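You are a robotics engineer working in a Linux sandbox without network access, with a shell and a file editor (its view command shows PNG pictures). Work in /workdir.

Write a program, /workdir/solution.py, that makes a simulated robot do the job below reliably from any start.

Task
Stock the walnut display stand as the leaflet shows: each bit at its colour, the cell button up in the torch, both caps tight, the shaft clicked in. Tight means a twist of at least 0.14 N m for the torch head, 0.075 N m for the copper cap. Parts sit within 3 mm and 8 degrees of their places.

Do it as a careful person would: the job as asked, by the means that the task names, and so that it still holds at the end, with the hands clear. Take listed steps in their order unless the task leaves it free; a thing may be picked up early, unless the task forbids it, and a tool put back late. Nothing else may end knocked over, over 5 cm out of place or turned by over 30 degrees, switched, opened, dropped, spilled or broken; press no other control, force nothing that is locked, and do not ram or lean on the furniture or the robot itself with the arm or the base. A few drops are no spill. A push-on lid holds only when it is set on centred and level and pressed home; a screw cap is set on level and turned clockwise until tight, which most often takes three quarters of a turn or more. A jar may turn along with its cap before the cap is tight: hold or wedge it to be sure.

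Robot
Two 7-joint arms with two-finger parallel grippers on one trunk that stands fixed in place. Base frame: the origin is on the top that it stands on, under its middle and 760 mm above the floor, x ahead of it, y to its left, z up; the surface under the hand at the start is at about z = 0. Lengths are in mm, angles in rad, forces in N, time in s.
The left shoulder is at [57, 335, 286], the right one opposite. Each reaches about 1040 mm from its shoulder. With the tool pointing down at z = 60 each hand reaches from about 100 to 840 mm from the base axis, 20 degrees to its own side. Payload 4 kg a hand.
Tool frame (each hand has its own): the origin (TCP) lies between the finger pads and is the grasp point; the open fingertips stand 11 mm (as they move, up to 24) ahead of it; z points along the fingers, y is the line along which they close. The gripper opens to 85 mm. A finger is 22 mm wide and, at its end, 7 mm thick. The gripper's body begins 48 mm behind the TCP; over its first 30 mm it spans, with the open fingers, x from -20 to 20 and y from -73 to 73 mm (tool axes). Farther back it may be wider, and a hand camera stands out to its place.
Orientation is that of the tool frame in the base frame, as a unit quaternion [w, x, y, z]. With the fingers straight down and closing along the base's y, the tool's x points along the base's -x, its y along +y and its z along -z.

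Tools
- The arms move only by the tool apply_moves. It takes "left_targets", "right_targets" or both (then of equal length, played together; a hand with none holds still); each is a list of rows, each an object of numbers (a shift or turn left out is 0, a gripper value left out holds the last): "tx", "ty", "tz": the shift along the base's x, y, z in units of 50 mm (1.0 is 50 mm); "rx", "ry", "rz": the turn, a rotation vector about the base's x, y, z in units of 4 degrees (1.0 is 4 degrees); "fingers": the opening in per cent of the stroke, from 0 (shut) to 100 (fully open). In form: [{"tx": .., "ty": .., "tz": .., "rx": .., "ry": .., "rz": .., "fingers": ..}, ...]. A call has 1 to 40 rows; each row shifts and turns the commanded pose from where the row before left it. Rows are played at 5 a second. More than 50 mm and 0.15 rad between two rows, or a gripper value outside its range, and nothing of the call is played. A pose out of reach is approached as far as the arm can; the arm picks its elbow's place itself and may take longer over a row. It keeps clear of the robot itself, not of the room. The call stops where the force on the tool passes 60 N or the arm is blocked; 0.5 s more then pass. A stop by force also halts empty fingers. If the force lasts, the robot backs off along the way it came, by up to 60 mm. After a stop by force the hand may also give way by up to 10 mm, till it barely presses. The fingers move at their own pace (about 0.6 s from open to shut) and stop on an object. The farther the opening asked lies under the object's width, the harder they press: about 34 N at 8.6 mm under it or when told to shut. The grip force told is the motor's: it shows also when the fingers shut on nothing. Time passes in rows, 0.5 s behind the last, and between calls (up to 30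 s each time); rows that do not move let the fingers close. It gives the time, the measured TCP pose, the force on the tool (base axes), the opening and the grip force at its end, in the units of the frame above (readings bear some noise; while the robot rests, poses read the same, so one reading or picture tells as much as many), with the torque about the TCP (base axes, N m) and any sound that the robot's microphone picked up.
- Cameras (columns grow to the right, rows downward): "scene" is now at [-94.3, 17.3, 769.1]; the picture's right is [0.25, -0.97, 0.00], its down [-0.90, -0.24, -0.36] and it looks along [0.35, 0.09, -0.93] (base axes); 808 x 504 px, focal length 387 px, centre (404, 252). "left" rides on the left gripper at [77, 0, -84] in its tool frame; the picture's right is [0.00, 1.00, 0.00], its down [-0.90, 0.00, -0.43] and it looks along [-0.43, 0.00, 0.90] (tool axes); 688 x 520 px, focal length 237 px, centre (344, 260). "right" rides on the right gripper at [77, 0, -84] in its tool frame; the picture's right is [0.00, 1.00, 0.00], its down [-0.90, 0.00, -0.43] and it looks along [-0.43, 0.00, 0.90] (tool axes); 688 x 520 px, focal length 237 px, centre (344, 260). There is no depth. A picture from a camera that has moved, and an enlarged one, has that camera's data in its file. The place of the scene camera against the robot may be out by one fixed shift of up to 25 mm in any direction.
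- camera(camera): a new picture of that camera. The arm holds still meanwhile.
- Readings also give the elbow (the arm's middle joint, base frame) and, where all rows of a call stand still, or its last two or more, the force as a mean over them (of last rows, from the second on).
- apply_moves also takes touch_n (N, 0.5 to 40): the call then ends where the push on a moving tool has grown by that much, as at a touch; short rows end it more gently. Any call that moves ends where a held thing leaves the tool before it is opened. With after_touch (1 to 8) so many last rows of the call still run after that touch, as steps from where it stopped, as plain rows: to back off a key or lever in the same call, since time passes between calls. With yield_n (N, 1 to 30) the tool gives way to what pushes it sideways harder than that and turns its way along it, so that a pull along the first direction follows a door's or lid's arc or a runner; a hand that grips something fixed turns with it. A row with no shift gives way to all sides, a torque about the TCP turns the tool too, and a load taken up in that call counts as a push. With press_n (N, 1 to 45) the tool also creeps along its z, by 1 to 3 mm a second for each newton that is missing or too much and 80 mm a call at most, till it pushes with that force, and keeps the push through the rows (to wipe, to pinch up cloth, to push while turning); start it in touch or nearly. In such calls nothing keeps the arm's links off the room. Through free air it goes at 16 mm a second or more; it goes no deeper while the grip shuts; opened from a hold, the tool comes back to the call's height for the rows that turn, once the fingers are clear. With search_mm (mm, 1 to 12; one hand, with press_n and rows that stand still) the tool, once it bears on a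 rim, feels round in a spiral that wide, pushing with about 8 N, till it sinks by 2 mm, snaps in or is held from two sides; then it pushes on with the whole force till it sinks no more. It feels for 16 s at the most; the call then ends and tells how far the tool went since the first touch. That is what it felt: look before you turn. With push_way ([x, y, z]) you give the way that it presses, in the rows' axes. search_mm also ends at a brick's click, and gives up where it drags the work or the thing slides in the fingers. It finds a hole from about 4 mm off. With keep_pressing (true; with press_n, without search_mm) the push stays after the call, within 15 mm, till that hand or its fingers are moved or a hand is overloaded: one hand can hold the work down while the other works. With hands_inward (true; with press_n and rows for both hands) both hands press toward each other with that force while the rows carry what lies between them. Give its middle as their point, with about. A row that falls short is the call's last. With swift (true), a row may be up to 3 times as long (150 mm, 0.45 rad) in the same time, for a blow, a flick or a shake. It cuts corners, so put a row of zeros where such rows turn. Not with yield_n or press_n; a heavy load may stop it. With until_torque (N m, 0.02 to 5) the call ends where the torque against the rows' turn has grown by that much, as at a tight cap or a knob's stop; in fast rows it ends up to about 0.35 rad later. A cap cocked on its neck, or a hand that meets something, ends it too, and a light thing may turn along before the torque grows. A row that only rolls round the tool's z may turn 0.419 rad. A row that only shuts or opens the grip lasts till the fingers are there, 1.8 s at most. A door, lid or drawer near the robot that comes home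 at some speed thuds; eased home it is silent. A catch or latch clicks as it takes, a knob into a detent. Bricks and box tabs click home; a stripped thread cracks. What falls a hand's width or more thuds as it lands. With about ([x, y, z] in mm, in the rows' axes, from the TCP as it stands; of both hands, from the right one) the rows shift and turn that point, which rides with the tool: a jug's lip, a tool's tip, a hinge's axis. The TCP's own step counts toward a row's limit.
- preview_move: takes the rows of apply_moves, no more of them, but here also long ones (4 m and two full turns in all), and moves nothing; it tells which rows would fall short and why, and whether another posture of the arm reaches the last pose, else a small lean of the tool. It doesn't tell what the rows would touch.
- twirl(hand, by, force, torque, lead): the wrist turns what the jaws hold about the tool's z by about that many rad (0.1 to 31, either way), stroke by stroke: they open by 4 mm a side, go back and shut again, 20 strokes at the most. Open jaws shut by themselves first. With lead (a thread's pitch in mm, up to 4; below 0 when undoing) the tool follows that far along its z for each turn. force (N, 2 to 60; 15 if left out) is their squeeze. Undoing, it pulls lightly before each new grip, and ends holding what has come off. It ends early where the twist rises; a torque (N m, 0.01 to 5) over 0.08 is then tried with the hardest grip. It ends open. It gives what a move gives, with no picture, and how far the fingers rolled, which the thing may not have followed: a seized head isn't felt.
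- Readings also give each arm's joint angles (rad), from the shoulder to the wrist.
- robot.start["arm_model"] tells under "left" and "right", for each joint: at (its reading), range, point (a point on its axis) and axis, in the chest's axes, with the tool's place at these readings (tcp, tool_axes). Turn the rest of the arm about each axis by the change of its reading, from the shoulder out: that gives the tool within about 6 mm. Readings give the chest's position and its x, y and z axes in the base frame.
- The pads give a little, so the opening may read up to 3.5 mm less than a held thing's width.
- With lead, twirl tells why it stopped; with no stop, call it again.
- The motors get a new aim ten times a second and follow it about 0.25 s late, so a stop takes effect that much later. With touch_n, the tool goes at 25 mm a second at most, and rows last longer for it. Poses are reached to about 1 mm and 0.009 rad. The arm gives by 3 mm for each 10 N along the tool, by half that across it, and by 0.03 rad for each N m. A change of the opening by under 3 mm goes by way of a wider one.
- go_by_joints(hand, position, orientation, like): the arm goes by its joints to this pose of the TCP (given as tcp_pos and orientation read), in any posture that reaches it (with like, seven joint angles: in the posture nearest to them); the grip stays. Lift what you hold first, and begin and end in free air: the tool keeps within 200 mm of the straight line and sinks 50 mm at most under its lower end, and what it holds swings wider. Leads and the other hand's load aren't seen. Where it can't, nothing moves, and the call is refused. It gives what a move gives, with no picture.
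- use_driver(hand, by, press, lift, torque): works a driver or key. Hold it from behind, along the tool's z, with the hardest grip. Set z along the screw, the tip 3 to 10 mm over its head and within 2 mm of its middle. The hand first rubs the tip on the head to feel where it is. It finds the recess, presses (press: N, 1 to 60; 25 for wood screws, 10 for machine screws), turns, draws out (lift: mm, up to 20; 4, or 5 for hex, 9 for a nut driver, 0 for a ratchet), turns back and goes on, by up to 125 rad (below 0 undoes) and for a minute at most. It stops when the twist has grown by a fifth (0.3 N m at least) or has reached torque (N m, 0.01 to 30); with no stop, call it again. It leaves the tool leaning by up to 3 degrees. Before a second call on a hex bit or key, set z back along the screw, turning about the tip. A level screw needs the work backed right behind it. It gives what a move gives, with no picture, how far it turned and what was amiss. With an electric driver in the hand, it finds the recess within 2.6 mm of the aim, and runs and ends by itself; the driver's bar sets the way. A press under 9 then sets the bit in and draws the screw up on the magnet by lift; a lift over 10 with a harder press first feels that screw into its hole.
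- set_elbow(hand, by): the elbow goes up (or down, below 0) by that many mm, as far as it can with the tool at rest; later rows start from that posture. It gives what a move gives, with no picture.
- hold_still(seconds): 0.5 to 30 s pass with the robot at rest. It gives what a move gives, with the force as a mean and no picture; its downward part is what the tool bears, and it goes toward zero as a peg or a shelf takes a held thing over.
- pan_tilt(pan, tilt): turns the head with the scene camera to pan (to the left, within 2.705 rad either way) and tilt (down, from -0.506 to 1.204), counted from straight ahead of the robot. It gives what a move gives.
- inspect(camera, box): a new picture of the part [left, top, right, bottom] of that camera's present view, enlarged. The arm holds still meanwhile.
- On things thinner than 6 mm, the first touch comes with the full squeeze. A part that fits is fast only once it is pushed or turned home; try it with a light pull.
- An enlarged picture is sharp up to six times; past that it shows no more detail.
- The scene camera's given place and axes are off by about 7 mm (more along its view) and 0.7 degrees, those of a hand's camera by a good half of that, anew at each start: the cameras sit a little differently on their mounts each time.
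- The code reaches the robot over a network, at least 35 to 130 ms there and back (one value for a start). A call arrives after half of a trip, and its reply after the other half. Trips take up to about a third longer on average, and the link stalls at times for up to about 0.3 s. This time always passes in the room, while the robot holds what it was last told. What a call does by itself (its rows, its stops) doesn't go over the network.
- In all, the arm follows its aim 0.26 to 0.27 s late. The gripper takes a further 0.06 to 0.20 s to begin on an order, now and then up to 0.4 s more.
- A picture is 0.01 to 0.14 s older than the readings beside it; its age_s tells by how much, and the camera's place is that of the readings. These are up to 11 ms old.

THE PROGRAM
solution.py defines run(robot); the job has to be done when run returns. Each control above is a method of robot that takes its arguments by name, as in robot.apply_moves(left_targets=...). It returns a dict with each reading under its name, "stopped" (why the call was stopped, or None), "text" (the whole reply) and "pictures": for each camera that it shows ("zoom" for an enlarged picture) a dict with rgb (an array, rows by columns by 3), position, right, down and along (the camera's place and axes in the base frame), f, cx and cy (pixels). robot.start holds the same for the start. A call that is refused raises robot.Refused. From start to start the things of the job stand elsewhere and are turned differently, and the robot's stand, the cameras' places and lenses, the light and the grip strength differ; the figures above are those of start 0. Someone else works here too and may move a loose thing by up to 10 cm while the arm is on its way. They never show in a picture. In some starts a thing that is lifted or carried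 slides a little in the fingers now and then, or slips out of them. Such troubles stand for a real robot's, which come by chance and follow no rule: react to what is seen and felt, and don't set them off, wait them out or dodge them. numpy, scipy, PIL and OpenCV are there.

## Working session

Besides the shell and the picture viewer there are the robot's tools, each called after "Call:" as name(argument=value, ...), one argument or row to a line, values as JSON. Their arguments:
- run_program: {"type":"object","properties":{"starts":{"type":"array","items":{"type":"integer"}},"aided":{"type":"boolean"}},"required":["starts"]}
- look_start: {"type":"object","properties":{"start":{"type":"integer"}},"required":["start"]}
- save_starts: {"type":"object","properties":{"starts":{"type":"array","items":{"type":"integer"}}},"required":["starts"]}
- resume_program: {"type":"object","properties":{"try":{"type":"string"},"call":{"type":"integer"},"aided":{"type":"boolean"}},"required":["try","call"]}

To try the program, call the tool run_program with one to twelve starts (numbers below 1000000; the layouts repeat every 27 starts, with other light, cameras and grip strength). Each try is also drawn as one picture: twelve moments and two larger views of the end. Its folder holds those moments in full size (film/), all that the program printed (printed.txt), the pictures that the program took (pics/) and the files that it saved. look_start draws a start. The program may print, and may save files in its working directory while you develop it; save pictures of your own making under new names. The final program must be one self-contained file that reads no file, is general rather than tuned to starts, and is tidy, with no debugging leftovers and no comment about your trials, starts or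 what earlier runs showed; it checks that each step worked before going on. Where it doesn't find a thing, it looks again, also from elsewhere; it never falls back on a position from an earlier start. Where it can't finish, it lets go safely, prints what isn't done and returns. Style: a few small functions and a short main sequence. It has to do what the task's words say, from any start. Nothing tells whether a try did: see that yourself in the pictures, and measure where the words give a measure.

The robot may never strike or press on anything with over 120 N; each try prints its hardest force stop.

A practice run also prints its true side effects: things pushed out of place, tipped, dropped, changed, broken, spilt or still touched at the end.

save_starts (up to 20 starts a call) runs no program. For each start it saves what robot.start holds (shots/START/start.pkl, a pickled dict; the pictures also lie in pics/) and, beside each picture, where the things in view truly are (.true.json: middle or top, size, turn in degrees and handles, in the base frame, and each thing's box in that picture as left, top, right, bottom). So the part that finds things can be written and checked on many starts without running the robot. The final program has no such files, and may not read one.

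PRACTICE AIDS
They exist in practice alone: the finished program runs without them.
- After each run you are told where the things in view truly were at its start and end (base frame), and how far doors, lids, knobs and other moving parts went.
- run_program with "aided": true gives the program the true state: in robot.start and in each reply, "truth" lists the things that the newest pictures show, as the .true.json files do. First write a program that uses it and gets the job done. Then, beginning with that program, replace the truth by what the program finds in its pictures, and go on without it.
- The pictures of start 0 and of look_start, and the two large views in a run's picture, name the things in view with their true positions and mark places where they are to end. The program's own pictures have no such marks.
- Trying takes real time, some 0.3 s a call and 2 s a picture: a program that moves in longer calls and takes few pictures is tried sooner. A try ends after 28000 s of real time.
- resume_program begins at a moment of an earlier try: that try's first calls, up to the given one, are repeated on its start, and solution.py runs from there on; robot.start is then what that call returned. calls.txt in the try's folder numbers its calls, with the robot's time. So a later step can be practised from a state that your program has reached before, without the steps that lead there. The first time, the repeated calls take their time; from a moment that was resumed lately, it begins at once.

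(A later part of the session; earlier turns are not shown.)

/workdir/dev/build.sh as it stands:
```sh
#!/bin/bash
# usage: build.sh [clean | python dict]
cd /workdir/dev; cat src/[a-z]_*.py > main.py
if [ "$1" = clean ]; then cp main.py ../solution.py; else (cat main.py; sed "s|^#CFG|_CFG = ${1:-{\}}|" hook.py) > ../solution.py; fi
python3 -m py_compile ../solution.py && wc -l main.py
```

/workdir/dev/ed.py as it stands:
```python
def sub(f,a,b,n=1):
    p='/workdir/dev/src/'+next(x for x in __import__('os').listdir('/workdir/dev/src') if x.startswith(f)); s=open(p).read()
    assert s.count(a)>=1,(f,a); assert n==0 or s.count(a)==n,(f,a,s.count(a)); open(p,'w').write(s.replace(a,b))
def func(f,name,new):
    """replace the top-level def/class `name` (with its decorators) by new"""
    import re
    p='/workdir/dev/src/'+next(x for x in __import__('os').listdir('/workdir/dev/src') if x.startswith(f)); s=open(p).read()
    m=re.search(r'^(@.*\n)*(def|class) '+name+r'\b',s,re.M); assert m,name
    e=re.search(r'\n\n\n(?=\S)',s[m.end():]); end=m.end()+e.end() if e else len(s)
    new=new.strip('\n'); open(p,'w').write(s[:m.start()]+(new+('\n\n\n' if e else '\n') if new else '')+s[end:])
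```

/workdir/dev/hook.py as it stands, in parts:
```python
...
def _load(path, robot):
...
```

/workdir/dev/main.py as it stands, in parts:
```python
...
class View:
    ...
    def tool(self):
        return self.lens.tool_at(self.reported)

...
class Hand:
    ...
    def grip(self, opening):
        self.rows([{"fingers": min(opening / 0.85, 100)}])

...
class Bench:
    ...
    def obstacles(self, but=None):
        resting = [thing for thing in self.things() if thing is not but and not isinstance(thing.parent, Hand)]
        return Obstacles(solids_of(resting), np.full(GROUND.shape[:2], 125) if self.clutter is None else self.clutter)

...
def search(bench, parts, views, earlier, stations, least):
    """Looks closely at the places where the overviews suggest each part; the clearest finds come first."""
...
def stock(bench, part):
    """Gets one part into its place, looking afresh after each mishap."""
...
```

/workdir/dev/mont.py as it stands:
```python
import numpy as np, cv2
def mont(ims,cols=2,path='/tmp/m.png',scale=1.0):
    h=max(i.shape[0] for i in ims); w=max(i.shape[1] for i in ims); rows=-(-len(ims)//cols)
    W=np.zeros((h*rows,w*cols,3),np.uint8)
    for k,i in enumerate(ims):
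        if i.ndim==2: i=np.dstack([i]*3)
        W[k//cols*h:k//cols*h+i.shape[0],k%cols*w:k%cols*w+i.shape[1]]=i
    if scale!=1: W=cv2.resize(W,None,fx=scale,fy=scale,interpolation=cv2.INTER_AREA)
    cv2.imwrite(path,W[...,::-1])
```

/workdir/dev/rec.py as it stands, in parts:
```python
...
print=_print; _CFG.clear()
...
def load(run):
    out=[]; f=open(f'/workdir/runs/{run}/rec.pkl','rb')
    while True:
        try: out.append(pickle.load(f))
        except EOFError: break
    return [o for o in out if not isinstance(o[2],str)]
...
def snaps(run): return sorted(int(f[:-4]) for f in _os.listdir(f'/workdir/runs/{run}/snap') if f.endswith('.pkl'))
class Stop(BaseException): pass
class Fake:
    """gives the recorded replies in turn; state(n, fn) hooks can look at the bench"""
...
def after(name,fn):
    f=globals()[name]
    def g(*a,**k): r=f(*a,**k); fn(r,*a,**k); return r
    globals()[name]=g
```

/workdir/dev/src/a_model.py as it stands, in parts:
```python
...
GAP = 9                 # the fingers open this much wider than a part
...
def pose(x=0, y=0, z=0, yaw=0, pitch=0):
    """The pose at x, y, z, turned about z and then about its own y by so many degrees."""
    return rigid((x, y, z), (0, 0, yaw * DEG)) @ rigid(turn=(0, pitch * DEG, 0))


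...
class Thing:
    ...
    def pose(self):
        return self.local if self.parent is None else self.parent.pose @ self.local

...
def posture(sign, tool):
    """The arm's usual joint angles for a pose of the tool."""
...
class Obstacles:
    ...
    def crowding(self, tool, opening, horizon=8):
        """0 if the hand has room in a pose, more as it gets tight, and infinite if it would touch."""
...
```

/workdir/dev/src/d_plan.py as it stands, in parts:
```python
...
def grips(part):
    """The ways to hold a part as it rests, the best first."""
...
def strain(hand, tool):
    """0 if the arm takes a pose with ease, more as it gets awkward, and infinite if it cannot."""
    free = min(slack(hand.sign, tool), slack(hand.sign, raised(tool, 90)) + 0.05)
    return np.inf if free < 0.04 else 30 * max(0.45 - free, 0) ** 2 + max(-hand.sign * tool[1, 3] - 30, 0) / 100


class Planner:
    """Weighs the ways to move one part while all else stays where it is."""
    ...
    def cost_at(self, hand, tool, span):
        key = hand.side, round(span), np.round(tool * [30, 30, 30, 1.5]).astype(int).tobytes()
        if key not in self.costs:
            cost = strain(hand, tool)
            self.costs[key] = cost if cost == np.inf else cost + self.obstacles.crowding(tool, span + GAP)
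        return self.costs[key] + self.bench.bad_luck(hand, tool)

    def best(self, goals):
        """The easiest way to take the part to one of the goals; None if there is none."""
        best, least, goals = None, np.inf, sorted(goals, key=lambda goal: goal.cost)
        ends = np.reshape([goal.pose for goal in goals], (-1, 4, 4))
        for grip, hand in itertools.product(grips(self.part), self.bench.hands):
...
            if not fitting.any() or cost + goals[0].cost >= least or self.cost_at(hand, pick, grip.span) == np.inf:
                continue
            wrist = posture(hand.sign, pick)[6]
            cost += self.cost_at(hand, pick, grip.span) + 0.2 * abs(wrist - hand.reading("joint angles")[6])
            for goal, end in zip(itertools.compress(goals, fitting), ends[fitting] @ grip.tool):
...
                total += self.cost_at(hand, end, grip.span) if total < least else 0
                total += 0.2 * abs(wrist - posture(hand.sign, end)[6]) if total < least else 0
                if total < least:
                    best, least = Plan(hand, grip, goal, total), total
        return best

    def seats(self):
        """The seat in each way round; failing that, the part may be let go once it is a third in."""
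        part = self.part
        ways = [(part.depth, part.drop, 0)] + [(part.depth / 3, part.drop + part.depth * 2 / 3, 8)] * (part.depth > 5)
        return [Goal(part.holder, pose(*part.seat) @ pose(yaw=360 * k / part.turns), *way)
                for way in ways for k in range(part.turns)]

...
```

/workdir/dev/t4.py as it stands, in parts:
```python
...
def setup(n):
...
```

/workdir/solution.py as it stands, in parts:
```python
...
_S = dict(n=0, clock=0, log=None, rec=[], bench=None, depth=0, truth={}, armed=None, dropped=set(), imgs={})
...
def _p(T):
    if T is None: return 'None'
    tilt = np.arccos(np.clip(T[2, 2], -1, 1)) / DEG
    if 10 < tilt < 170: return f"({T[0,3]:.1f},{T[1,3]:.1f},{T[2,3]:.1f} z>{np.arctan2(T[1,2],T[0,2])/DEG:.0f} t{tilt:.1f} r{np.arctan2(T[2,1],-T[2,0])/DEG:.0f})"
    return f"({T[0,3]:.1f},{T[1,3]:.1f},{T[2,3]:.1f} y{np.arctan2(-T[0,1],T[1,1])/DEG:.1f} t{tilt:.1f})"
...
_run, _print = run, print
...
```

```bash
cd /workdir/dev; cat src/b_vision.py
```

```text
# ---------------------------------------------------------------- vision

def reported_pose(picture):
    axes = np.c_[picture["right"], picture["down"], picture["along"]]
    return rigid(picture["position"], Rotation.from_matrix(axes).as_rotvec())


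class View:
    """A picture of a hand's camera."""

    def __init__(self, picture, lens, opening):
        self.focal, self.centre = picture["f"], np.array([picture["cx"], picture["cy"]]) - 0.5
        self.reported, self.lens, self.opening = reported_pose(picture), lens, round(opening)
        self.rgb = cv2.GaussianBlur(np.asarray(picture["rgb"], np.float32), (0, 0), 0.8)
        self.size = np.array(self.rgb.shape[1::-1])

    @property
    def tool(self):
        return self.lens.tool_at(self.reported)

    @property
    def eye(self):
        return self.tool @ self.lens.pose

    def project(self, points):
        seen = apply(inv(self.eye), points)
        return self.centre + self.focal * seen[..., :2] / np.maximum(seen[..., 2:], 10)

    def shows(self, point, margin=0):
        return np.all(np.abs(self.project(point) - self.size / 2) < self.size / 2 - margin)

    def spots(self, z):
        """The points at height z that the pixels show."""
        slopes = (np.indices(self.size).T - self.centre) / self.focal
        rays = np.insert(slopes, 2, 1, axis=2) @ self.eye[:3, :3].T
        return self.eye[:3, 3] + rays * (z - self.eye[2, 3]) / rays[..., 2:]

    def sample(self, image, pixels):
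        flat = pixels.reshape(len(pixels), -1, 2).astype(np.float32)
        values = cv2.remap(image, flat, None, cv2.INTER_LINEAR, borderMode=cv2.BORDER_REPLICATE)
        return values.reshape(pixels.shape[:-1] + image.shape[2:])

    def mask(self, solids, grow=0):
        """The pixels that convex solids cover."""
        mask = np.zeros(self.rgb.shape[:2], np.uint8)
        for solid in solids:
            depths = apply(inv(self.eye), solid)[:, 2] - 15
            near, far = np.nonzero((depths[:, None] <= 0) & (depths > 0))
            cuts = solid[near] + (solid[far] - solid[near]) * (depths[near] / (depths[near] - depths[far]))[:, None]
            if depths.max() > 0:
                pixels = self.project(np.vstack([solid[depths > 0], cuts]))
                cv2.fillConvexPoly(mask, cv2.convexHull(np.round(pixels * 4).astype(np.int32)), 1, shift=2)
        widen = cv2.dilate if grow > 0 else cv2.erode
        return widen(mask, np.ones((2 * abs(grow) + 1,) * 2, np.uint8)) > 0

    def covers(self, mask, pixels):
        """Which pixels lie under the mask or outside the picture."""
        inside = np.clip(pixels, 4, self.size - 5)
        column, row = np.round(inside).astype(int).T
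        return mask[row, column] | np.any(inside != pixels, axis=1)

    def robot(self):
        """The robot's own solids that may be in view."""
        return [apply(self.tool, corners.reshape(-1, 3)) for corners, _ in hand_solids(self.opening)[:10]] + TRUNK


def solids_of(things):
    return [apply(thing.pose, solid) for thing in things for solid in thing.solids]


def board_solids(things):
    return solids_of(thing for thing in things if thing.lines and not isinstance(thing, Part))


def sides_of(loops):
    """The straight pieces of closed lines, as pairs of ends."""
    return np.vstack([np.empty((0, 2, 3)), *(np.stack([loop, np.roll(loop, -1, 0)], 1) for loop in loops)])


def dotted(sides, step):
    """Points along straight pieces, and the pieces' directions."""
    spans = sides[:, 1] - sides[:, 0]
    ends = np.cumsum(norm(spans, axis=1))
    marks = np.arange(step / 2, ends.max(initial=0), step)
    side = np.searchsorted(ends, marks)
    directions = unit(spans[side])
    return sides[side, 1] - (ends[side] - marks)[:, None] * directions, directions


def prism_edges(solid, eye):
    """The edges of a prism that face an eye; of a round one's sides, only the two outermost."""
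    low, high = np.split(solid, 2)
    axis = high.mean(0) - low.mean(0)
    front = np.sum(np.cross(np.roll(low, -1, 0) - low, high - low) * (eye - low), axis=1) > 0
    upright = front | np.roll(front, 1) if len(low) <= 6 else front != np.roll(front, 1)
    return np.vstack([sides_of([low])[front | (axis @ (eye - low[0]) < 0)],
                      sides_of([high])[front | (axis @ (eye - high[0]) > 0)], np.stack([low, high], 1)[upright]])


def faces_eye(loop, eye):
    return eye[2] > loop[:, 2].max() if loop[:, 2].any() else eye[2] < 0


def behind(view, board, points):
    """Which points the face of the stand, a tray or the leaflet hides."""
    face = apply(board.pose, (board.lines + board.holes)[0])
    normal = np.cross(face[1] - face[0], face[2] - face[1])
    beyond = ((points - face[0]) @ normal) * ((view.eye[:3, 3] - face[0]) @ normal) < 0
    return beyond & view.covers(view.mask([face]), view.project(points)) if beyond.any() else beyond


def may_hide(part, thing, eye):
    """Whether a part may be in front of a thing."""
    if not isinstance(thing, Part):
        return True
    if part.parent is thing:
        return part.heights.max() > thing.heights.max()
    return part is not thing.parent and norm(part.middle - eye) < norm(thing.middle - eye)


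def visible_edges(view, thing, others):
    """Points on the thing's edges that the view shows: own place, direction, and whether a hole's."""
    where, eye, is_part = thing.pose, view.eye[:3, 3], isinstance(thing, Part)
    own_eye, step = apply(inv(where), eye), 1.2 if is_part else 2.5
    groups = [(*dotted(sides_of([loop for loop in loops if faces_eye(loop, own_eye)]), step), is_hole)
              for loops, is_hole in ((thing.lines, False), (thing.holes, True))]
    solids = sorted(thing.solids, key=lambda solid: abs(solid[:, 2].mean() - own_eye[2])) if is_part else []
    for k, solid in enumerate(solids):
        points, directions = dotted(prism_edges(solid, own_eye), step)
        front = view.mask([apply(where, nearer) for nearer in solids[:k]], -1)
        shown = ~view.covers(front, view.project(apply(where, points)))
        groups.append((points[shown], directions[shown], False))
    points, directions = (np.vstack([group[k] for group in groups]) for k in (0, 1))
    is_hole = np.repeat([group[2] for group in groups], [len(group[0]) for group in groups])
    placed = apply(where, points)
    nearer = [other for other in others if isinstance(other, Part) and may_hide(other, thing, eye)]
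    hidden = view.covers(view.mask(view.robot() + solids_of(nearer), 4), view.project(placed))
    for other in others if is_part else ():
        if not isinstance(other, Part):
            hidden |= behind(view, other, placed)
        elif other is thing.parent:
            hidden |= placed[:, 2] < other.heights.max()
    return points[~hidden], directions[~hidden], is_hole[~hidden]


def edge_strength(inner, outer, brightness, is_hole):
    """How marked the steps between pairs of colours are; at a hole's rim, only steps out of the dark."""
    step = (outer - inner) / np.sqrt(brightness + 15)
    grey = step.mean(2, keepdims=True)
    return np.where(is_hole[:, None], np.sqrt(3) * grey[..., 0], norm(grey + 2 * (step - grey), axis=2))


def bearings(view, thing, points, directions):
    """For points on edges: the picture's directions along and across, and its pixels per mm."""
    placed = apply(thing.pose, points)
    along = unit(view.project(apply(thing.pose, points + directions)) - view.project(placed))
    return along, np.c_[-along[:, 1], along[:, 0]], view.focal / apply(inv(view.eye), placed)[:, 2]


class Match:
    """The edges in a picture that lie within reach of a thing's own."""

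    def __init__(self, view, thing, others, reach):
        self.view, self.thing = view, thing
        points, directions, is_hole = visible_edges(view, thing, others)
        self.count, self.points, self.clarity = len(points), points[:0], np.zeros(0)
        if self.count < 8:
            return
        pixels = view.project(apply(thing.pose, points))
        along, outward, scale = bearings(view, thing, points, directions)
        steps = np.arange(-int(2 * reach * np.median(scale)) - 3, int(2 * reach * np.median(scale)) + 4) / 2
        strip = sum(view.sample(view.rgb, (pixels + k * along)[:, None] + steps[:, None] * outward[:, None])
                    for k in (-2, -1, 0, 1, 2)) / 5
        slope = edge_strength(strip[:, :-2], strip[:, 2:], strip.mean((1, 2), keepdims=True), is_hole)
        steps = steps[1:-1]
        peak = (slope * np.exp(-0.5 * (steps / scale[:, None] / reach) ** 2))[:, 1:-1].argmax(1) + 1
        before, top, after = (slope[np.arange(len(peak)), peak + k] for k in (-1, 0, 1))
        offset = steps[peak] + np.clip(0.25 * (before - after) / np.minimum(before - 2 * top + after, -1e-6), -0.5, 0.5)
        found = (top >= before) & (top >= after) & (top > 0.15)
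        self.points, self.outward, self.scale = points[found], outward[found], scale[found]
        self.pixels = (pixels + offset[:, None] * outward)[found]
        self.clarity = top[found] / (top[found] + 0.6)

    def errors(self):
        """How far the model's edges are from the picture's."""
        if not len(self.points):
            return np.zeros(0)
        pixels = self.view.project(apply(self.thing.pose, self.points))
        return np.sum((pixels - self.pixels) * self.outward, axis=1) / self.scale


def adjust(pairs, unknowns, others, reaches, matches=None):
    """Moves things till their edges fall on those in the pictures.

    pairs are (view, thing); unknowns are (thing, axes to move in, spread along and about each).
    Matches that are given serve for the first round.
    """
    starts = [thing.pose for thing, _, _ in unknowns]
    spreads = np.concatenate([spread for _, _, spread in unknowns]).astype(float)
    free, moves = spreads > 0, np.zeros(len(spreads))

    def move(values):
        moves[free] = values
        for (thing, axes, _), start, by in zip(unknowns, starts, moves.reshape(-1, 6)):
            thing.put(thing.parent, axes @ rigid(by[:3], by[3:] * DEG) @ inv(axes) @ start)

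    def errors(values):
        move(values)
        off = np.concatenate([match.errors() * match.clarity for match in matches]) / (0.2 * reach)
        return np.r_[np.sign(off) * np.sqrt(np.log1p(off ** 2)), values / spreads[free]]

    for reach in reaches:
        matches = matches or [Match(view, thing, others, reach) for view, thing in pairs]
        move(least_squares(errors, moves[free], max_nfev=8).x)
        matches = None


def tally(views, things, others):
    """How many points on the things' visible edges the pictures bear out, and how many there are."""
    total = count = 0
    for view, thing in itertools.product(views, things):
        match = Match(view, thing, others, 1.5)
        if len(match.points):
            total += np.sum(match.clarity / (1 + (match.errors() * match.scale / (1 + 0.3 * match.scale)) ** 4))
        count += match.count
    return total, count


def support(views, things, others):
    """The share of the things' visible edges that the pictures bear out, from 0 to 1."""
    total, count = tally(views, things, others)
    return total / (count + 10)


def hunt(views, thing, others, shifts, yaws=(0,)):
    """Gives a thing that one of the shifts and turns at which the pictures show most of its edges."""
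    start, centre = thing.pose, rigid(apply(thing.pose, thing.solids[0].mean(0)))
    grain, fits = np.sort(norm(shifts - shifts[0], axis=1))[1], []
    for yaw in yaws:
        thing.put(thing.parent, centre @ pose(yaw=yaw) @ inv(centre) @ start)
        votes, count = -norm(shifts, axis=1) / 100, 10
        for view in views:
            points, directions, is_hole = visible_edges(view, thing, others)
            if len(points):
                _, outward, scale = bearings(view, thing, points, directions)
                pixels = view.project(apply(thing.pose, points)[:, None] + shifts)
                across = (outward * np.maximum(0.6 * grain * scale, 1)[:, None])[:, None]
                inner, outer = view.sample(view.rgb, pixels - across), view.sample(view.rgb, pixels + across)
                strength = np.maximum(edge_strength(inner, outer, outer.mean(2, keepdims=True), is_hole), 0)
                votes, count = votes + np.sum(strength / (strength + 2), axis=0), count + len(points)
        fits.append((votes.max() / count, rigid(shifts[votes.argmax()]) @ thing.pose))
    thing.put(thing.parent, max(fits, key=lambda fit: fit[0])[1])


def slide(views, thing, others, reaches, spread=20, riders=()):
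    """Fits a thing that may have shifted and turned a little on the level; gives its support."""
    centre = apply(thing.pose, thing.solids[0].mean(0))
    turning = spread * 50 / np.ptp(solids_of([thing])[0][:, :2], axis=0).max()
    adjust(list(itertools.product(views, [thing, *riders])),
           [(thing, rigid(centre), (spread, spread, 0, 0, 0, turning))], others, reaches)
    return support(views, [thing, *riders], others)


def refit(views, part, others, reach):
    """Fits a part that is within reach of where it is thought to be; gives its support."""
    yaws = (0,) if part.parent else range(-9, 10, 3)
    hunt(views, part, others, level(np.mgrid[-9:10, -9:10].reshape(2, -1).T * reach / 9, 0), yaws)
    return slide(views, part, others, (1.2, 0.8), 2 if part.parent is None else 0.7)


def fit_load(view, part, others):
    """Fits a held part that may have slid down, or swung a little, between the pads."""
    before, across = part.local, view.tool[:3, 1]
    along = unit([0, 0, 1] - across[2] * across)
    axes = rigid(view.tool[:3, 3])
    axes[:3, :3] = np.c_[np.cross(across, along), across, along]
    gripped = part.heights.max() - apply(view.tool, hand_points(view.opening))[:, 2].min()

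    def fit(spread):
        adjust([(view, part)], [(part, axes, (0.4, 0.2, spread, 0.2, 0.4, 0))], others, (1.2, 0.8))
        return support([view], [part], others)

    score = fit(0.2)
    steady, part.local = blend(before, part.local, 0.6), before
    hunt([view], part, others, np.outer(np.arange(4, -np.clip(gripped, 4, 45), -0.5), along))
    if fit(1) < score + 0.1:
        part.local = steady
    return support([view], [part], others)


def fit_swing(view, part):
    """Finds how far a held part has swung between the pads, by where its colour ends at its lower end."""
    pivot = view.tool @ pose(z=fingertip(view.opening) - 9)
    points = apply(part.pose, visible_edges(view, part, [])[0])
    lowest = part.heights.min()
    points = points[points[:, 2] < lowest + 1.2]
    if len(points) < 4 or pivot[2, 3] - lowest < 25:
        return

    def tones(swing, heights):
        pixels = view.project(apply(swing, points[:, None] + np.outer(heights, [0, 0, 1])))
        return np.sqrt(view.sample(view.rgb, pixels) + 15)

    own = np.median(tones(np.eye(4), range(7, 13)), axis=1, keepdims=True)
    shifts = np.arange(-24, 25) / 4
    swings = [pivot @ rigid(turn=(0, shift / (pivot[2, 3] - lowest), 0)) @ inv(pivot) for shift in shifts]
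< truncated lines 307-313 >
...ap(views, points):
    """How edges run on a level grid of points, as complex numbers of twice their angle."""
    total, seen = 0, 0
    for view in views:
        pixels = view.project(points)
        flat = view.sample(np.sqrt(cv2.GaussianBlur(view.rgb, (0, 0), 1.2) + 15), pixels)
        runs = np.sum((np.gradient(flat, axis=0) + 1j * np.gradient(flat, axis=1)) ** 2, axis=2)
        shown = ~view.covers(view.mask(view.robot(), 4), pixels.reshape(-1, 2)).reshape(runs.shape)
        total, seen = total + shown * runs / (np.abs(runs) + 0.15), seen + shown
    return gaussian_filter(total / np.maximum(seen, 1), 0.9).astype(np.complex64)


def board_guesses(views, thing, yaws, count=5, cell=3):
    """The poses at which a flat thing's lowest edges agree best with those in the pictures."""
    points, directions = dotted(sides_of(thing.lines + thing.holes), cell / 2)
    z = points[:, 2].min()
    points, directions = points[points[:, 2] < z + 1], directions[points[:, 2] < z + 1]
    shape = (256, 256 if len(views) == 1 else 384)
    cells = (np.moveaxis(np.indices(shape), 0, -1) - np.array(shape) / 2) * cell
    grid = np.dstack([cells + np.mean([view.eye[:2, 3] for view in views], 0), np.full(shape, z)])
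    spectrum = fft2(edge_map(views, grid))
    scores = []
    for yaw in yaws:
        rows, columns = np.round(apply(pose(yaw=yaw), points)[:, :2] / cell).astype(int).T
        kernel = np.zeros(shape, np.complex64)
        np.add.at(kernel, (rows, columns), -(np.exp(1j * yaw * DEG) * (directions @ [1, 1j, 0])) ** 2)
        scores.append(ifft2(spectrum * fft2(kernel).conj()).real)
    scores, guesses = np.array(scores), []
    for _ in range(count):
        k, row, column = np.unravel_index(scores.argmax(), scores.shape)
        guesses.append(pose(*grid[row, column, :2], yaw=yaws[k]))
        alike = np.abs((np.array(yaws) - yaws[k] + 180) % 360 - 180) < 20
        scores[alike, max(row - 8, 0):row + 9, max(column - 8, 0):column + 9] = -np.inf
    return guesses


def find_board(views, thing, riders=(), taken=(), yaws=range(0, 360, 3)):
    """Finds the stand, a tray or the leaflet away from the things taken; gives its support."""
    whole = len(dotted(sides_of(thing.lines + thing.holes), 2.5)[0])
    fits = [(0, thing.local)]
    for guess in board_guesses(views, thing, yaws):
        if any(norm((guess - other.pose)[:3, 3]) < 100 for other in taken):
            continue
        thing.put(None, guess)
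        score = slide(views, thing, riders, (7, 4, 2), riders=riders)
        shown = sum(len(visible_edges(view, thing, [])[0]) for view in views) / whole
        fits.append((score * min(shown / 0.7, 1), thing.pose))
    score, thing.local = max(fits, key=lambda fit: fit[0])
    return score


def colours(view):
    """Hue in degrees, saturation and value of each pixel; dark pixels count as pale."""
    return cv2.cvtColor((view.rgb * view.lens.gains + 30).astype(np.float32) / 255, cv2.COLOR_RGB2HSV)


def likeness(view, colour):
    """How much each pixel is of a colour, from 0 to 1."""
    hue, leeway, least = colour
    hues, saturations, _ = cv2.split(colours(view))
    off = (hues - hue + 180) % 360 - 180
    return np.exp(-(off / leeway) ** 4) * np.clip((saturations - least) / 0.12 + 0.5, 0, 1)


def novelty(view, earlier=None, gone=()):
    """How much each pixel differs from an earlier picture, from 0 to 1.

    Without one, and where it shows solids that are gone, a pixel is compared with those round it.
    """
    before = cv2.medianBlur(view.rgb.astype(np.uint8), 81).astype(np.float32)
    if earlier:
        kept = ~view.mask(gone, 4)
        before[kept] = earlier.sample(earlier.rgb, earlier.project(view.spots(15)))[kept]
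    now, before = np.sqrt(view.rgb + 15), np.sqrt(before + 15)
    step = now - np.clip(now, cv2.erode(before, None), cv2.dilate(before, None))
    grey = step.mean(2, keepdims=True)
    size = norm(grey + 2 * (step - grey), axis=2)
    return size ** 2 / (size ** 2 + 1)


def cue(view, marks, ignored):
    """A view with layers for outlines: whether a pixel counts, whether it may be the part's, its colour."""
    valid = np.pad(~view.mask(view.robot() + ignored, 2)[1:-1, 1:-1], 1)
    root = np.sqrt(cv2.GaussianBlur(view.rgb, (0, 0), view.focal / 900) + 15)
    tones = 2 * root - root.mean(2, keepdims=True)
    return view, np.dstack([valid, marks * valid]).astype(np.float32), tones


def without_long_patches(view, marks, part):
    """Clears the patches that are much longer than the part can look."""
    _, patches, stats, _ = cv2.connectedComponentsWithStats((marks > 0.3).astype(np.uint8), connectivity=4)
    too_long = np.hypot(*stats[:, 2:4].T) > 2.2 * norm(part.size) * view.focal / view.eye[2, 3]
    return marks * (1 - cv2.dilate((too_long[patches] & (patches > 0)).astype(np.uint8), None))


def marked_spots(cues, part):
    """Points over the table at which the cues meet in a patch of about the part's width, best first."""
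    points = np.stack(np.meshgrid(range(20, 660, 4), range(-596, 600, 4), range(3, 60, 8), indexing="ij"), -1)
    total, blur = 0, np.median(part.size) / 4
    for view, layers, _ in cues:
        sharp, broad = (cv2.GaussianBlur(layers, (0, 0), sigma) for sigma in (blur, 3 * blur + 3))
        sharp[..., 1] -= sharp[..., 0] * broad[..., 1] / (broad[..., 0] + 0.01)
        total = total + view.sample(sharp, view.project(points))
    merit = total[..., 1] / (total[..., 0] + 1)
    while merit.max() > 0.05:
        spot = points[np.unravel_index(merit.argmax(), merit.shape)]
        merit[norm(points - spot, axis=3) < 15 + part.size.max() / 2] = 0
        yield spot


@functools.lru_cache(None)
def outlines(part):
    """300 directions round a part and, as seen from each, 40 points on its outline with their normals."""
    heights, angles = np.linspace(-0.997, 0.997, 300), 2.39996 * np.arange(300)
    towards = np.c_[np.sqrt(1 - heights ** 2)[:, None] * np.c_[np.cos(angles), np.sin(angles)], heights]
    solids, table = [solid - part.centre for solid in part.solids], []
    for toward in towards:
        points, directions = dotted(np.vstack([prism_edges(solid, 1e4 * toward) for solid in solids]), 0.5)
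        normals = unit(np.cross(directions, toward))
        points, normals, plane = np.vstack([points, points]), np.vstack([normals, -normals]), null_space([toward])
        beside = np.insert((points + 0.4 * normals) @ plane, 2, 1, axis=1)
        outside = np.all([(beside @ ConvexHull(solid @ plane).equations.T).max(1) > 0.2 for solid in solids], 0)
        weights = np.cumsum(outside * np.tile(norm(np.cross(directions, toward), axis=1), 2))
        chosen = np.searchsorted(weights, (np.arange(40) + 0.5) / 40 * weights[-1])
        table.append([points[chosen], normals[chosen]])
    return towards, np.array(table)


def outline_scores(cues, part, turns, middles, width):
    """For many poses of a part: how well the marks end, and the colours change, across its outline."""
    towards, table = outlines(part)
    total, count = 0, 40
    for view, layers, tones in cues:
        toward = np.einsum("ni,nij->nj", view.eye[:3, 3] - middles, turns)
        points, normals = np.moveaxis(table[(toward @ towards.T).argmax(1)] @ turns[:, None].swapaxes(2, 3), 1, 0)
        across = max(width, 1.2 * view.eye[2, 3] / view.focal)
        inner, outer = (view.project(middles[:, None] + points + by * normals)
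                        for by in (-min(across, part.size.min() / 2), across))
        step = np.sum((view.sample(tones, inner) - view.sample(tones, outer)) ** 2, axis=2)
        inner, outer = view.sample(layers, inner), view.sample(layers, outer)
        valid = inner[..., 0] * outer[..., 0]
        total = total + np.sum(valid * (inner[..., 1] - outer[..., 1] + 0.6 * step / (step + 6)), axis=1)
        count = count + valid.sum(1)
    return total / count


def outline_fits(cues, part, spot, others):
    """Poses near a spot in which the part's outline fits the cues, with their scores, the best first.

    Swarms of poses on the foot, on the head and lying in eight directions each breed their best.
    Ten swarms rest flat on the table or a board; ten more may lean.
    """
    random = np.random.default_rng(0)
    boards = board_solids(others)
    cues = [(view, *layers) for view, *layers in cues if view.shows(spot)]
    rests = [(0, 0), (0, 180), *((yaw, 90) for yaw in range(0, 360, 45))]
    angles = np.c_[np.repeat(rests * 2, 48, axis=0), random.uniform(0, 360, 960)]
    leans, middles = np.arange(960) >= 480, np.tile(spot, (960, 1))
    for spread in np.geomspace(1, 0.03, 16):
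        angles = angles + random.normal(0, spread, (960, 3)) * np.c_[14 + 90 * (angles[:, 1] % 180 == 0), 14 * leans, leans + 20]
        turns = Rotation.from_euler("ZYZ", angles, degrees=True).as_matrix()
        middles = middles + np.einsum("nij,nj->ni", turns, random.normal(0, spread * (3 + part.size / 6), (960, 3)))
        lowest = middles[:, 2] + (turns[:, 2] @ (part.corners - part.centre).T).min(1)
        middles[:, 2] += np.where(leans, np.clip(lowest, 0, 45), floor_under(middles, boards)) - lowest
        scores = outline_scores(cues, part, turns, middles, 7 * np.sqrt(spread)) * (1 - 0.1 * leans)
        best = np.argsort(-scores.reshape(20, 48))[:, :6] + 48 * np.arange(20)[:, None]
        angles, middles = angles[np.repeat(best, 8)], middles[np.repeat(best, 8)]
    poses = [rigid(middle, turn) @ rigid(-part.centre)
             for middle, turn in zip(middles[::48], Rotation.from_matrix(turns[best[:, 0]]).as_rotvec())]
    return sorted(zip(scores[best[:, 0]], poses), key=lambda fit: -fit[0])


def floor_under(points, solids):
    """The height of the table, or of the highest of the solids, at points."""
    return np.max([block[-1] * (distances(points, block)[0] == 0) for block in footprints(solids)], 0, initial=0)


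def nearness(part, point):
    """1 where a part got lost, and a little less far from there."""
    return 1 if part.last is None else 1 - min(norm((point - part.last)[:2]), 600) / 3000


def sightings(cues, part, others):
    """The middles of up to three places where the part may be, the likeliest first."""
    fits = [outline_fits(cues, part, spot, others)[0] for spot in itertools.islice(marked_spots(cues, part), 12)]
    fits = [(score, apply(where, part.centre)) for score, where in fits]
    fits = sorted(((score * nearness(part, middle), middle) for score, middle in fits), key=lambda fit: -fit[0])
    places = []
    for score, middle in fits:
        if score > 0.7 * fits[0][0] and all(norm(middle - place) > 25 for place in places):
            places.append(middle)
    return places[:3]


def examine(cues, views, part, spot, others):
    """Fits the part near a spot of which there are enlarged views; gives how sure that is, from 0 to 1."""
    parts = solids_of(thing for thing in others if isinstance(thing, Part))
    fits = outline_fits(cues + [cue(view, 0, parts) for view in views], part, spot, others)
    guesses = []
    for score, where in fits:
        if score > 0.8 * fits[0][0] and all(where[:3, 2] @ guess[:3, 2] < 0.99 for guess in guesses):
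            guesses.append(where)
    flipped = guesses[0] @ pose(z=2 * part.centre[2], pitch=180)
    homes = [on.pose @ at for on, at in part.places(others) if norm(apply(on.pose @ at, part.centre) - spot) < 35]
    score = fit_freely(views, part, others, [*guesses[:4], flipped, *homes])
    return (score + outline_scores(cues, part, part.pose[None, :3, :3], part.middle[None], 1.2)[0]) / 2


def fit_freely(views, part, others, guesses):
    """Gives the part that pose near the guesses which explains most edges; gives its support."""
    def fit(guess, reaches, floor):
        part.put(None, guess)
        axes = part.pose @ rigid(part.centre)
        adjust([(view, part) for view in views], [(part, axes, (2, 2, 2, 4, 4, 8))], others, reaches)
        total, count = tally(views, [part], others)
        sunk = max(floor - part.heights.min() - 1.5, 0)
        return total - (0.3 + 0.04 * sunk) * count, part.pose, floor

    fits = []
    for guess, roll in itertools.product(guesses, {24: (0,), 6: (0, 20, 40), 2: (0, 90, 180, 270)}[part.faces]):
        corners = apply(guess @ pose(yaw=roll), part.corners)
        floor = min(corners[:, 2].min(), floor_under(corners, board_solids(others)).max())
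        fits.append(fit(guess @ pose(yaw=roll), (2, 1.2), max(floor, 0)))
    fits = [fit(where, (1.2, 0.8), floor) for _, where, floor in sorted(fits, key=lambda fit: -fit[0])[:3]]
    part.local = max(fits, key=lambda fit: fit[0])[1]
    return support(views, [part], others)


def bare(view, things):
    """The pixels that show known things, or the plain table that they stand on."""
    root = np.sqrt(view.rgb + 15)
    root = cv2.GaussianBlur(root, (0, 0), 1) - cv2.GaussianBlur(root, (0, 0), 6)
    steep = norm(np.dstack(np.gradient(root, axis=(0, 1))), axis=2) > 0.13
    known = view.mask(solids_of(things), 4)
    _, patches = cv2.connectedComponents(known | 1 - cv2.dilate(steep.astype(np.uint8), None), connectivity=4)
    return np.isin(patches, patches[known])


def map_clutter(views, things, screen):
    """How high unknown things may be: space is free where the views see through it to bare table."""
    heights = np.arange(3, 130, 6)
    points = (GROUND[:, :, None] + np.outer(heights, [0, 0, 1])).reshape(-1, 3)
    free = seen = 0
    for view in views:
        pixels = view.project(points)
        shown = ~view.covers(view.mask(view.robot() + screen, 4), pixels)
        free, seen = free + (shown & view.covers(bare(view, things), pixels)), seen + shown
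    taken = (free <= seen / 4).reshape(*GROUND.shape[:2], -1)
    return grey_opening(6 * np.cumprod(taken, axis=2).sum(2), 2)


def needle_turn(view, compass):
    """By how many degrees the compass is turned from its supposed pose, if its needle shows that clearly."""
    points = np.vstack([ring(radius, 72) for radius in range(2, 11)])
    red, green, _ = view.sample(view.rgb, view.project(apply(compass.pose, level(points, 16.5)))).T
    halves = [points[half] @ [1, 1j] for half in (green < 0.55 * red, red < 0.45 * np.median(red))]
    if not all(15 < len(half) < 150 for half in halves):
        return 0
    turn = np.angle((halves[0].mean() - halves[1].mean()) * np.exp(-1j * NEEDLE * DEG)) / DEG
    return turn if abs(turn) > 5 else 0


def side_colour(view, part):
    """The colour of the side of a part's first solid that faces the camera, as a point in a plane."""
    centre = apply(part.pose, part.solids[0].mean(0))
    toward = unit((view.eye[:3, 3] - centre) * [1, 1, 0])
    return spot_colour(view, centre + toward * part.size[1] / 2 + np.outer(np.arange(-6, 3), [0, 0, 1]))


def spot_colour(view, points):
    hue, saturation, _ = view.sample(colours(view), view.project(points)).T
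    tint = np.minimum(saturation / 0.3, 1) * np.exp(1j * hue * DEG)
    return np.median(tint.real) + 1j * np.median(tint.imag)
```

```bash
cd /workdir/dev; cat > t24.py <<'E'
exec(open('t4.py').read().split("if __name__")[0])
for n in (19,11):
    b=setup(n); p=b.parts[17]
    for q in b.parts[:17]: q.parent,q.local=q.holder,pose(*q.seat)
    pl=Planner(b,p); goals=pl.seats()[:24]
    for g in grips(p):
        for h in b.hands:
            t=p.pose@g.tool; c=pl.cost_at(h,t,g.span)
            if c<np.inf:
                _print(n,h.side,_p(t),f'grip {g.cost:.1f} pick {c:.1f}',posture(h.sign,t))
                for q in goals:
                    if q.pose[2,:3]@g.up>.7: e=q.pose@g.tool; _print('      ',_p(e),f'{strain(h,e):.1f} {pl.obstacles.crowding(e,g.span+GAP):.1f}',posture(h.sign,e))
E
python3 t24.py | head -70
```

```text
19 right (159.5,-361.2,51.8 z>91 t124.0 r180) grip 7.4 pick 1.8 [-1.52  0.99 -0.42  2.32 -0.03  0.8   2.73]
       (203.0,-179.7,68.8 z>98 t124.0 r180) inf 0.0 [-0.79  1.02 -0.4   2.63 -1.23  0.44 -2.77]
       (203.9,-186.5,63.4 z>98 t109.0 r-180) inf 0.0 [-0.92  1.25 -0.33  2.46 -0.81  0.63 -2.98]
       (204.7,-191.7,56.4 z>98 t94.0 r-180) inf inf [-0.96  1.47 -0.27  2.27 -0.61  0.87 -3.05]
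       (205.1,-194.9,48.3 z>98 t79.0 r-180) inf inf [-0.95  1.68 -0.22  2.07 -0.54  1.13 -3.04]
       (199.4,-154.6,72.5 z>98 t169.0 r180) inf 0.9 [ 0.05  0.43 -0.84  2.63  1.07  0.19 -0.16]
       (200.7,-163.2,73.5 z>98 t154.0 r180) inf 0.1 [-0.26  0.53 -0.69  2.74 -2.36  0.17 -2.55]
       (201.9,-171.8,72.3 z>98 t139.0 r180) inf 0.0 [-0.56  0.77 -0.51  2.75 -1.83  0.35 -2.55]
19 right (159.6,-362.0,54.8 z>91 t124.0 r180) grip 8.1 pick 1.8 [-1.52  0.98 -0.42  2.32 -0.03  0.81  2.73]
       (203.1,-180.5,71.8 z>98 t124.0 r180) inf 0.0 [-0.8   1.01 -0.41  2.63 -1.21  0.45 -2.81]
       (204.2,-188.1,66.1 z>98 t109.0 r-180) inf 0.0 [-0.92  1.24 -0.33  2.46 -0.8   0.63 -3.  ]
       (205.0,-193.9,58.6 z>98 t94.0 r-180) inf inf [-0.97  1.46 -0.27  2.27 -0.61  0.87 -3.06]
       (205.5,-197.6,49.8 z>98 t79.0 r-180) inf inf [-0.96  1.67 -0.23  2.07 -0.53  1.14 -3.05]
       (199.2,-153.1,75.2 z>98 t169.0 r180) inf 0.6 [ 0.04  0.42 -0.85  2.62  1.    0.2  -0.09]
       (200.5,-162.4,76.5 z>98 t154.0 r180) inf 0.0 [-0.27  0.51 -0.7   2.74 -2.27  0.16 -2.65]
       (201.9,-171.8,75.4 z>98 t139.0 r180) inf 0.0 [-0.56  0.76 -0.52  2.74 -1.78  0.35 -2.61]
11 left (165.0,-286.7,55.5 z>-90 t165.0 r0) grip 1.2 pick 9.5 [ 1.13  0.9  -0.45  1.44  0.51  0.65  2.96]
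       (138.9,-113.7,72.5 z>-101 t165.0 r0) inf 0.7 [ 0.89  0.63 -0.6   2.05  0.7   0.38  2.92]
       (137.2,-122.1,72.8 y-101.0 t180.0) inf 0.6 [ 1.05  0.72 -0.54  1.77  0.49  0.79  3.08]
       (135.6,-130.4,70.8 z>79 t165.0 r-180) inf 0.3 [ 1.2   0.87 -0.46  1.45  0.43  1.19  3.12]
       (134.2,-137.8,66.8 z>79 t150.0 r-180) inf inf [ 1.32  1.06 -0.4   1.1   0.42  1.57 -3.12]
       (143.0,-92.7,59.2 z>-101 t120.0 r0) inf inf [ 0.59  1.12 -0.37  2.59 -2.54  1.19  0.68]
       (141.8,-98.5,65.5 z>-101 t135.0 r0) inf inf [ 0.68  0.8  -0.5   2.5  -2.83  0.7   0.53]
       (140.4,-105.6,70.0 z>-101 t150.0 r0) inf inf [ 0.76  0.65 -0.6   2.3   2.78  0.18  0.96]
11 left (165.0,-286.4,58.5 z>-90 t165.0 r0) grip 1.9 pick 9.4 [ 1.12  0.89 -0.45  1.44  0.5   0.65  2.97]
       (138.9,-113.5,75.5 z>-101 t165.0 r0) inf 0.1 [ 0.89  0.63 -0.6   2.05  0.68  0.38  2.93]
       (137.1,-122.7,75.7 y-101.0 t180.0) inf 0.1 [ 1.05  0.71 -0.54  1.76  0.49  0.8   3.08]
       (135.4,-131.6,73.6 z>79 t165.0 r-180) inf 0.0 [ 1.2   0.86 -0.46  1.45  0.43  1.2   3.13]
       (133.8,-139.7,69.1 z>79 t150.0 r-180) inf inf [ 1.32  1.06 -0.4   1.09  0.42  1.58 -3.11]
       (143.4,-90.4,61.1 z>-101 t120.0 r0) inf inf [ 0.58  1.12 -0.37  2.59 -2.53  1.19  0.68]
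       (142.2,-96.8,67.9 z>-101 t135.0 r0) inf inf [ 0.68  0.79 -0.5   2.5  -2.83  0.69  0.52]
       (140.6,-104.6,72.8 z>-101 t150.0 r0) inf inf [ 0.75  0.64 -0.6   2.31  2.76  0.18  0.97]
11 left (165.0,-282.3,55.8 z>-90 t152.0 r0) grip 2.8 pick 7.0 [ 1.05  0.84 -0.48  1.72  0.99  0.26  2.5 ]
       (139.7,-109.4,72.8 z>-101 t152.0 r0) inf inf [ 0.78  0.63 -0.61  2.26  2.36  0.14  1.35]
       (138.0,-118.1,74.2 z>-101 t167.0 r-0) inf 0.6 [ 0.92  0.64 -0.59  2.    0.63  0.44  2.97]
       (136.3,-126.8,73.2 y-101.0 t178.0) inf 0.5 [ 1.08  0.74 -0.52  1.71  0.48  0.85  3.09]
       (134.7,-135.0,70.0 z>79 t163.0 r-180) inf 0.0 [ 1.22  0.9  -0.45  1.39  0.43  1.25  3.13]
       (143.6,-89.5,56.3 z>-101 t107.0 r0) inf inf [ 0.49  1.39 -0.29  2.54 -2.23  1.43  0.83]
       (142.6,-94.6,63.5 z>-101 t122.0 r0) inf inf [ 0.61  1.06 -0.39  2.58 -2.58  1.13  0.64]
       (141.2,-101.4,69.2 z>-101 t137.0 r0) 5.4 inf [ 0.69  0.76 -0.52  2.47 -2.88  0.61  0.52]
11 left (165.0,-282.3,55.8 z>-90 t152.0 r-180) grip 2.8 pick 7.0 [ 1.05  0.84 -0.48  1.72  0.99  0.26 -0.64]
       (139.7,-109.4,72.8 z>-101 t152.0 r-180) inf inf [ 0.78  0.63 -0.61  2.26  2.36  0.14 -1.79]
       (138.0,-118.1,74.2 z>-101 t167.0 r180) 2.2 0.6 [ 0.92  0.64 -0.59  2.    0.63  0.44 -0.17]
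       (136.3,-126.8,73.2 y79.0 t178.0) 1.0 0.5 [ 1.08  0.74 -0.52  1.71  0.48  0.85 -0.06]
       (134.7,-135.0,70.0 z>79 t163.0 r0) 1.0 0.0 [ 1.22  0.9  -0.45  1.39  0.43  1.25 -0.01]
       (143.6,-89.5,56.3 z>-101 t107.0 r-180) inf inf [ 0.49  1.39 -0.29  2.54 -2.23  1.43 -2.31]
       (142.6,-94.6,63.5 z>-101 t122.0 r-180) inf inf [ 0.61  1.06 -0.39  2.58 -2.58  1.13 -2.5 ]
       (141.2,-101.4,69.2 z>-101 t137.0 r-180) 5.4 inf [ 0.69  0.76 -0.52  2.47 -2.88  0.61 -2.63]
11 left (165.0,-281.8,58.8 z>-90 t152.0 r0) grip 3.5 pick 6.9 [ 1.05  0.84 -0.48  1.72  0.97  0.27  2.52]
       (139.8,-109.0,75.8 z>-101 t152.0 r0) inf inf [ 0.77  0.62 -0.61  2.26  2.31  0.13  1.4 ]
       (137.9,-118.4,77.2 z>-101 t167.0 r-0) inf 0.1 [ 0.91  0.64 -0.6   2.    0.62  0.45  2.98]
       (136.1,-127.9,76.1 y-101.0 t178.0) inf 0.0 [ 1.08  0.74 -0.52  1.71  0.47  0.86  3.09]
       (134.4,-136.7,72.5 z>79 t163.0 r-180) inf 0.0 [ 1.22  0.89 -0.45  1.39  0.42  1.25  3.13]
       (144.0,-87.1,58.1 z>-101 t107.0 r0) inf inf [ 0.48  1.39 -0.29  2.55 -2.23  1.42  0.84]
       (142.9,-92.7,65.9 z>-101 t122.0 r0) inf inf [ 0.6   1.05 -0.39  2.59 -2.58  1.12  0.64]
       (141.5,-100.2,71.9 z>-101 t137.0 r0) 5.4 inf [ 0.69  0.75 -0.53  2.48 -2.87  0.6   0.51]
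11 left (165.0,-281.8,58.8 z>-90 t152.0 r-180) grip 3.5 pick 6.9 [ 1.05  0.84 -0.48  1.72  0.97  0.27 -0.63]
       (139.8,-109.0,75.8 z>-101 t152.0 r-180) inf inf [ 0.77  0.62 -0.61  2.26  2.31  0.13 -1.74]
       (137.9,-118.4,77.2 z>-101 t167.0 r180) 2.1 0.1 [ 0.91  0.64 -0.6   2.    0.62  0.45 -0.16]
       (136.1,-127.9,76.1 y79.0 t178.0) 1.0 0.0 [ 1.08  0.74 -0.52  1.71  0.47  0.86 -0.05]
       (134.4,-136.7,72.5 z>79 t163.0 r0) 1.1 0.0 [ 1.22  0.89 -0.45  1.39  0.42  1.25 -0.01]
       (144.0,-87.1,58.1 z>-101 t107.0 r-180) inf inf [ 0.48  1.39 -0.29  2.55 -2.23  1.42 -2.3 ]
       (142.9,-92.7,65.9 z>-101 t122.0 r-180) inf inf [ 0.6   1.05 -0.39  2.59 -2.58  1.12 -2.5 ]
       (141.5,-100.2,71.9 z>-101 t137.0 r-180) 5.4 inf [ 0.69  0.75 -0.53  2.48 -2.87  0.6  -2.63]
11 right (165.0,-278.2,54.6 z>-90 t138.0 r0) grip 4.9 pick 5.2 [ 0.82  0.8  -0.5   2.4   0.67  0.92 -0.4 ]
       (140.5,-105.4,71.6 z>-101 t138.0 r0) 0.0 inf [ 0.98  0.86 -0.47  1.85  0.32  1.28 -0.28]
       (138.8,-113.9,74.1 z>-101 t153.0 r-0) 0.0 2.1 [ 0.87  0.67 -0.57  2.09  0.39  1.   -0.35]
       (137.1,-122.7,74.2 z>-101 t168.0 r-0) 2.0 0.7 [ 0.71  0.52 -0.72  2.34  0.53  0.69 -0.48]
       (135.4,-131.3,72.1 y-101.0 t177.0) inf 0.6 [ 0.53  0.42 -0.86  2.59  1.01  0.37 -0.92]
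       (144.0,-87.5,52.5 z>-101 t93.0 r0) inf inf [ 1.15  1.46 -0.33  1.2   0.23  2.06 -0.21]Exception ignored on flushing sys.stdout:
BrokenPipeError: [Errno 32] Broken pipe
```

```bash
cd /workdir/dev; python3 - <<'E'
from ed import *
sub('d',"""            pick, cost, fitting = self.part.pose @ grip.tool, grip.cost + hand.parked, ends[:, 2, :3] @ grip.up > 0.7
""","""            pick, cost = self.part.pose @ grip.tool, grip.cost + hand.parked
            fitting = np.abs(ends[:, 2, 2] - grip.up[2]) < 0.1
""")
sub('d',"""                total = cost + goal.cost + 15 * (goal.pose[2, :3] @ grip.up < 0.99)
""","""                rolled = 1 - goal.pose[2, :3] @ grip.up
                total = cost + goal.cost + 12 * (rolled > 0.01) + 10 * rolled
""")
E
./build.sh "{'maxbad':10}"; (timeout 560 python3 t4.py 11 6 3 > /tmp/a.txt 2>&1 &  timeout 560 python3 t4.py 19 21  > /tmp/b.txt 2>&1; wait); cat /tmp/a.txt /tmp/b.txt
```

```text
1970 main.py
11 r0 l15 l0 r15 l0 l0 l15 l0 l0 r0 r0 l42 l28 l28 l28 l15 l0 r42/27[25] 22
6 r0 l28 r45[23]>[ 405 -255]u0>r0 l15 l0 l15 l15 l0 l0 r0 r15 l42 l28 l28 l28 l15 l0 l0 105
3 r0 r35/55[17] r42 r0 r28 r15 r0 r15 r15 r0 r0 l28 l28 l15 l15 l15 l0 l0 20
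19 l0 l15 r0 r15 l0 l0 l15 r28 l15 r0 r0 l28 l28 l28 l15 r0 l15 r56/4[33] 25
21 r15 l15 r42[33]>[ 240 -380]u1>l45[14] r28 l0 l15 l15 l0 l0 r15[13] r0 l28 l28 l28 l28 r0 l0 l15 96
```

```bash
cd /workdir/dev; cat > t25.py <<'E'
# replays the first take_aim of every carry and reports the slide found
exec(open('rec.py').read())
import re
def show(r,v,p,o): print('   ',p.name,f"{r:.2f} moved {v.tool[:3,:3].T@(p.pose-_S['was'])[:3,3]}",flush=True); raise Stop()
after('fit_load',show)
for run in sys.argv[1:]:
    print(run); rec=load(run); log=open(f'/workdir/runs/{run}/log.txt').read()
    for n in snaps(run):
        if not re.search(r'\[ *%d [^\n]*=====' % n,log): continue
        fake=Fake(rec,n,n+25); b,k=_load(f'/workdir/runs/{run}/snap/{n}.pkl',fake)
        try: stock(b,b.parts[k])
        except Stop: pass
E
(timeout 570 python3 t25.py 020_start55 020_start61 > /tmp/a.txt 2>&1 &  timeout 570 python3 t25.py 020_start63 020_start65 > /tmp/b.txt 2>&1; wait); cat /tmp/a.txt /tmp/b.txt
```

```text
020_start55
replay diverges at 71 inspect apply_moves
replay diverges at 206 apply_moves go_by_joints
replay diverges at 236 inspect apply_moves
replay diverges at 252 inspect apply_moves
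replay diverges at 268 inspect apply_moves
torch head: the torch head is not where it was
replay diverges at 430 apply_moves inspect
replay diverges at 538 inspect apply_moves
replay diverges at 561 inspect apply_moves
020_start61
replay diverges at 72 inspect apply_moves
replay diverges at 89 inspect apply_moves
replay diverges at 111 inspect apply_moves
replay diverges at 129 inspect apply_moves
replay diverges at 145 inspect apply_moves
replay diverges at 173 inspect apply_moves
replay diverges at 199 inspect apply_moves
replay diverges at 216 inspect apply_moves
replay diverges at 234 inspect apply_moves
replay diverges at 250 inspect apply_moves
replay diverges at 271 inspect apply_moves
replay diverges at 287 inspect apply_moves
replay diverges at 303 inspect apply_moves
replay diverges at 319 inspect apply_moves
replay diverges at 338 apply_moves go_by_joints
replay diverges at 385 inspect apply_moves
replay diverges at 404 apply_moves go_by_joints
replay diverges at 423 inspect apply_moves
020_start63
replay diverges at 64 inspect apply_moves
driver handle: the driver handle was missed by the fingers
replay diverges at 82 inspect apply_moves
replay diverges at 129 inspect apply_moves
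replay diverges at 146 inspect apply_moves
replay diverges at 164 inspect apply_moves
replay diverges at 277 inspect apply_moves
replay diverges at 304 inspect apply_moves
replay diverges at 323 inspect apply_moves
replay diverges at 339 inspect apply_moves
replay diverges at 357 inspect apply_moves
replay diverges at 386 inspect apply_moves
replay diverges at 402 inspect apply_moves
replay diverges at 418 inspect apply_moves
replay diverges at 434 inspect apply_moves
replay diverges at 450 inspect apply_moves
replay diverges at 466 inspect apply_moves
replay diverges at 482 inspect apply_moves
replay diverges at 498 inspect apply_moves
020_start65
replay diverges at 71 inspect apply_moves
replay diverges at 89 inspect apply_moves
replay diverges at 100 inspect apply_moves
replay diverges at 129 inspect apply_moves
replay diverges at 148 apply_moves go_by_joints
replay diverges at 187 inspect apply_moves
replay diverges at 372 inspect apply_moves
replay diverges at 389 inspect apply_moves
replay diverges at 405 inspect apply_moves
replay diverges at 422 apply_moves go_by_joints
replay diverges at 447 inspect apply_moves
replay diverges at 461 apply_moves go_by_joints
replay diverges at 493 apply_moves go_by_joints
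replay diverges at 514 inspect apply_moves
replay diverges at 533 inspect apply_moves
replay diverges at 549 inspect apply_moves
replay diverges at 570 apply_moves go_by_joints
replay diverges at 580 apply_moves go_by_joints
```

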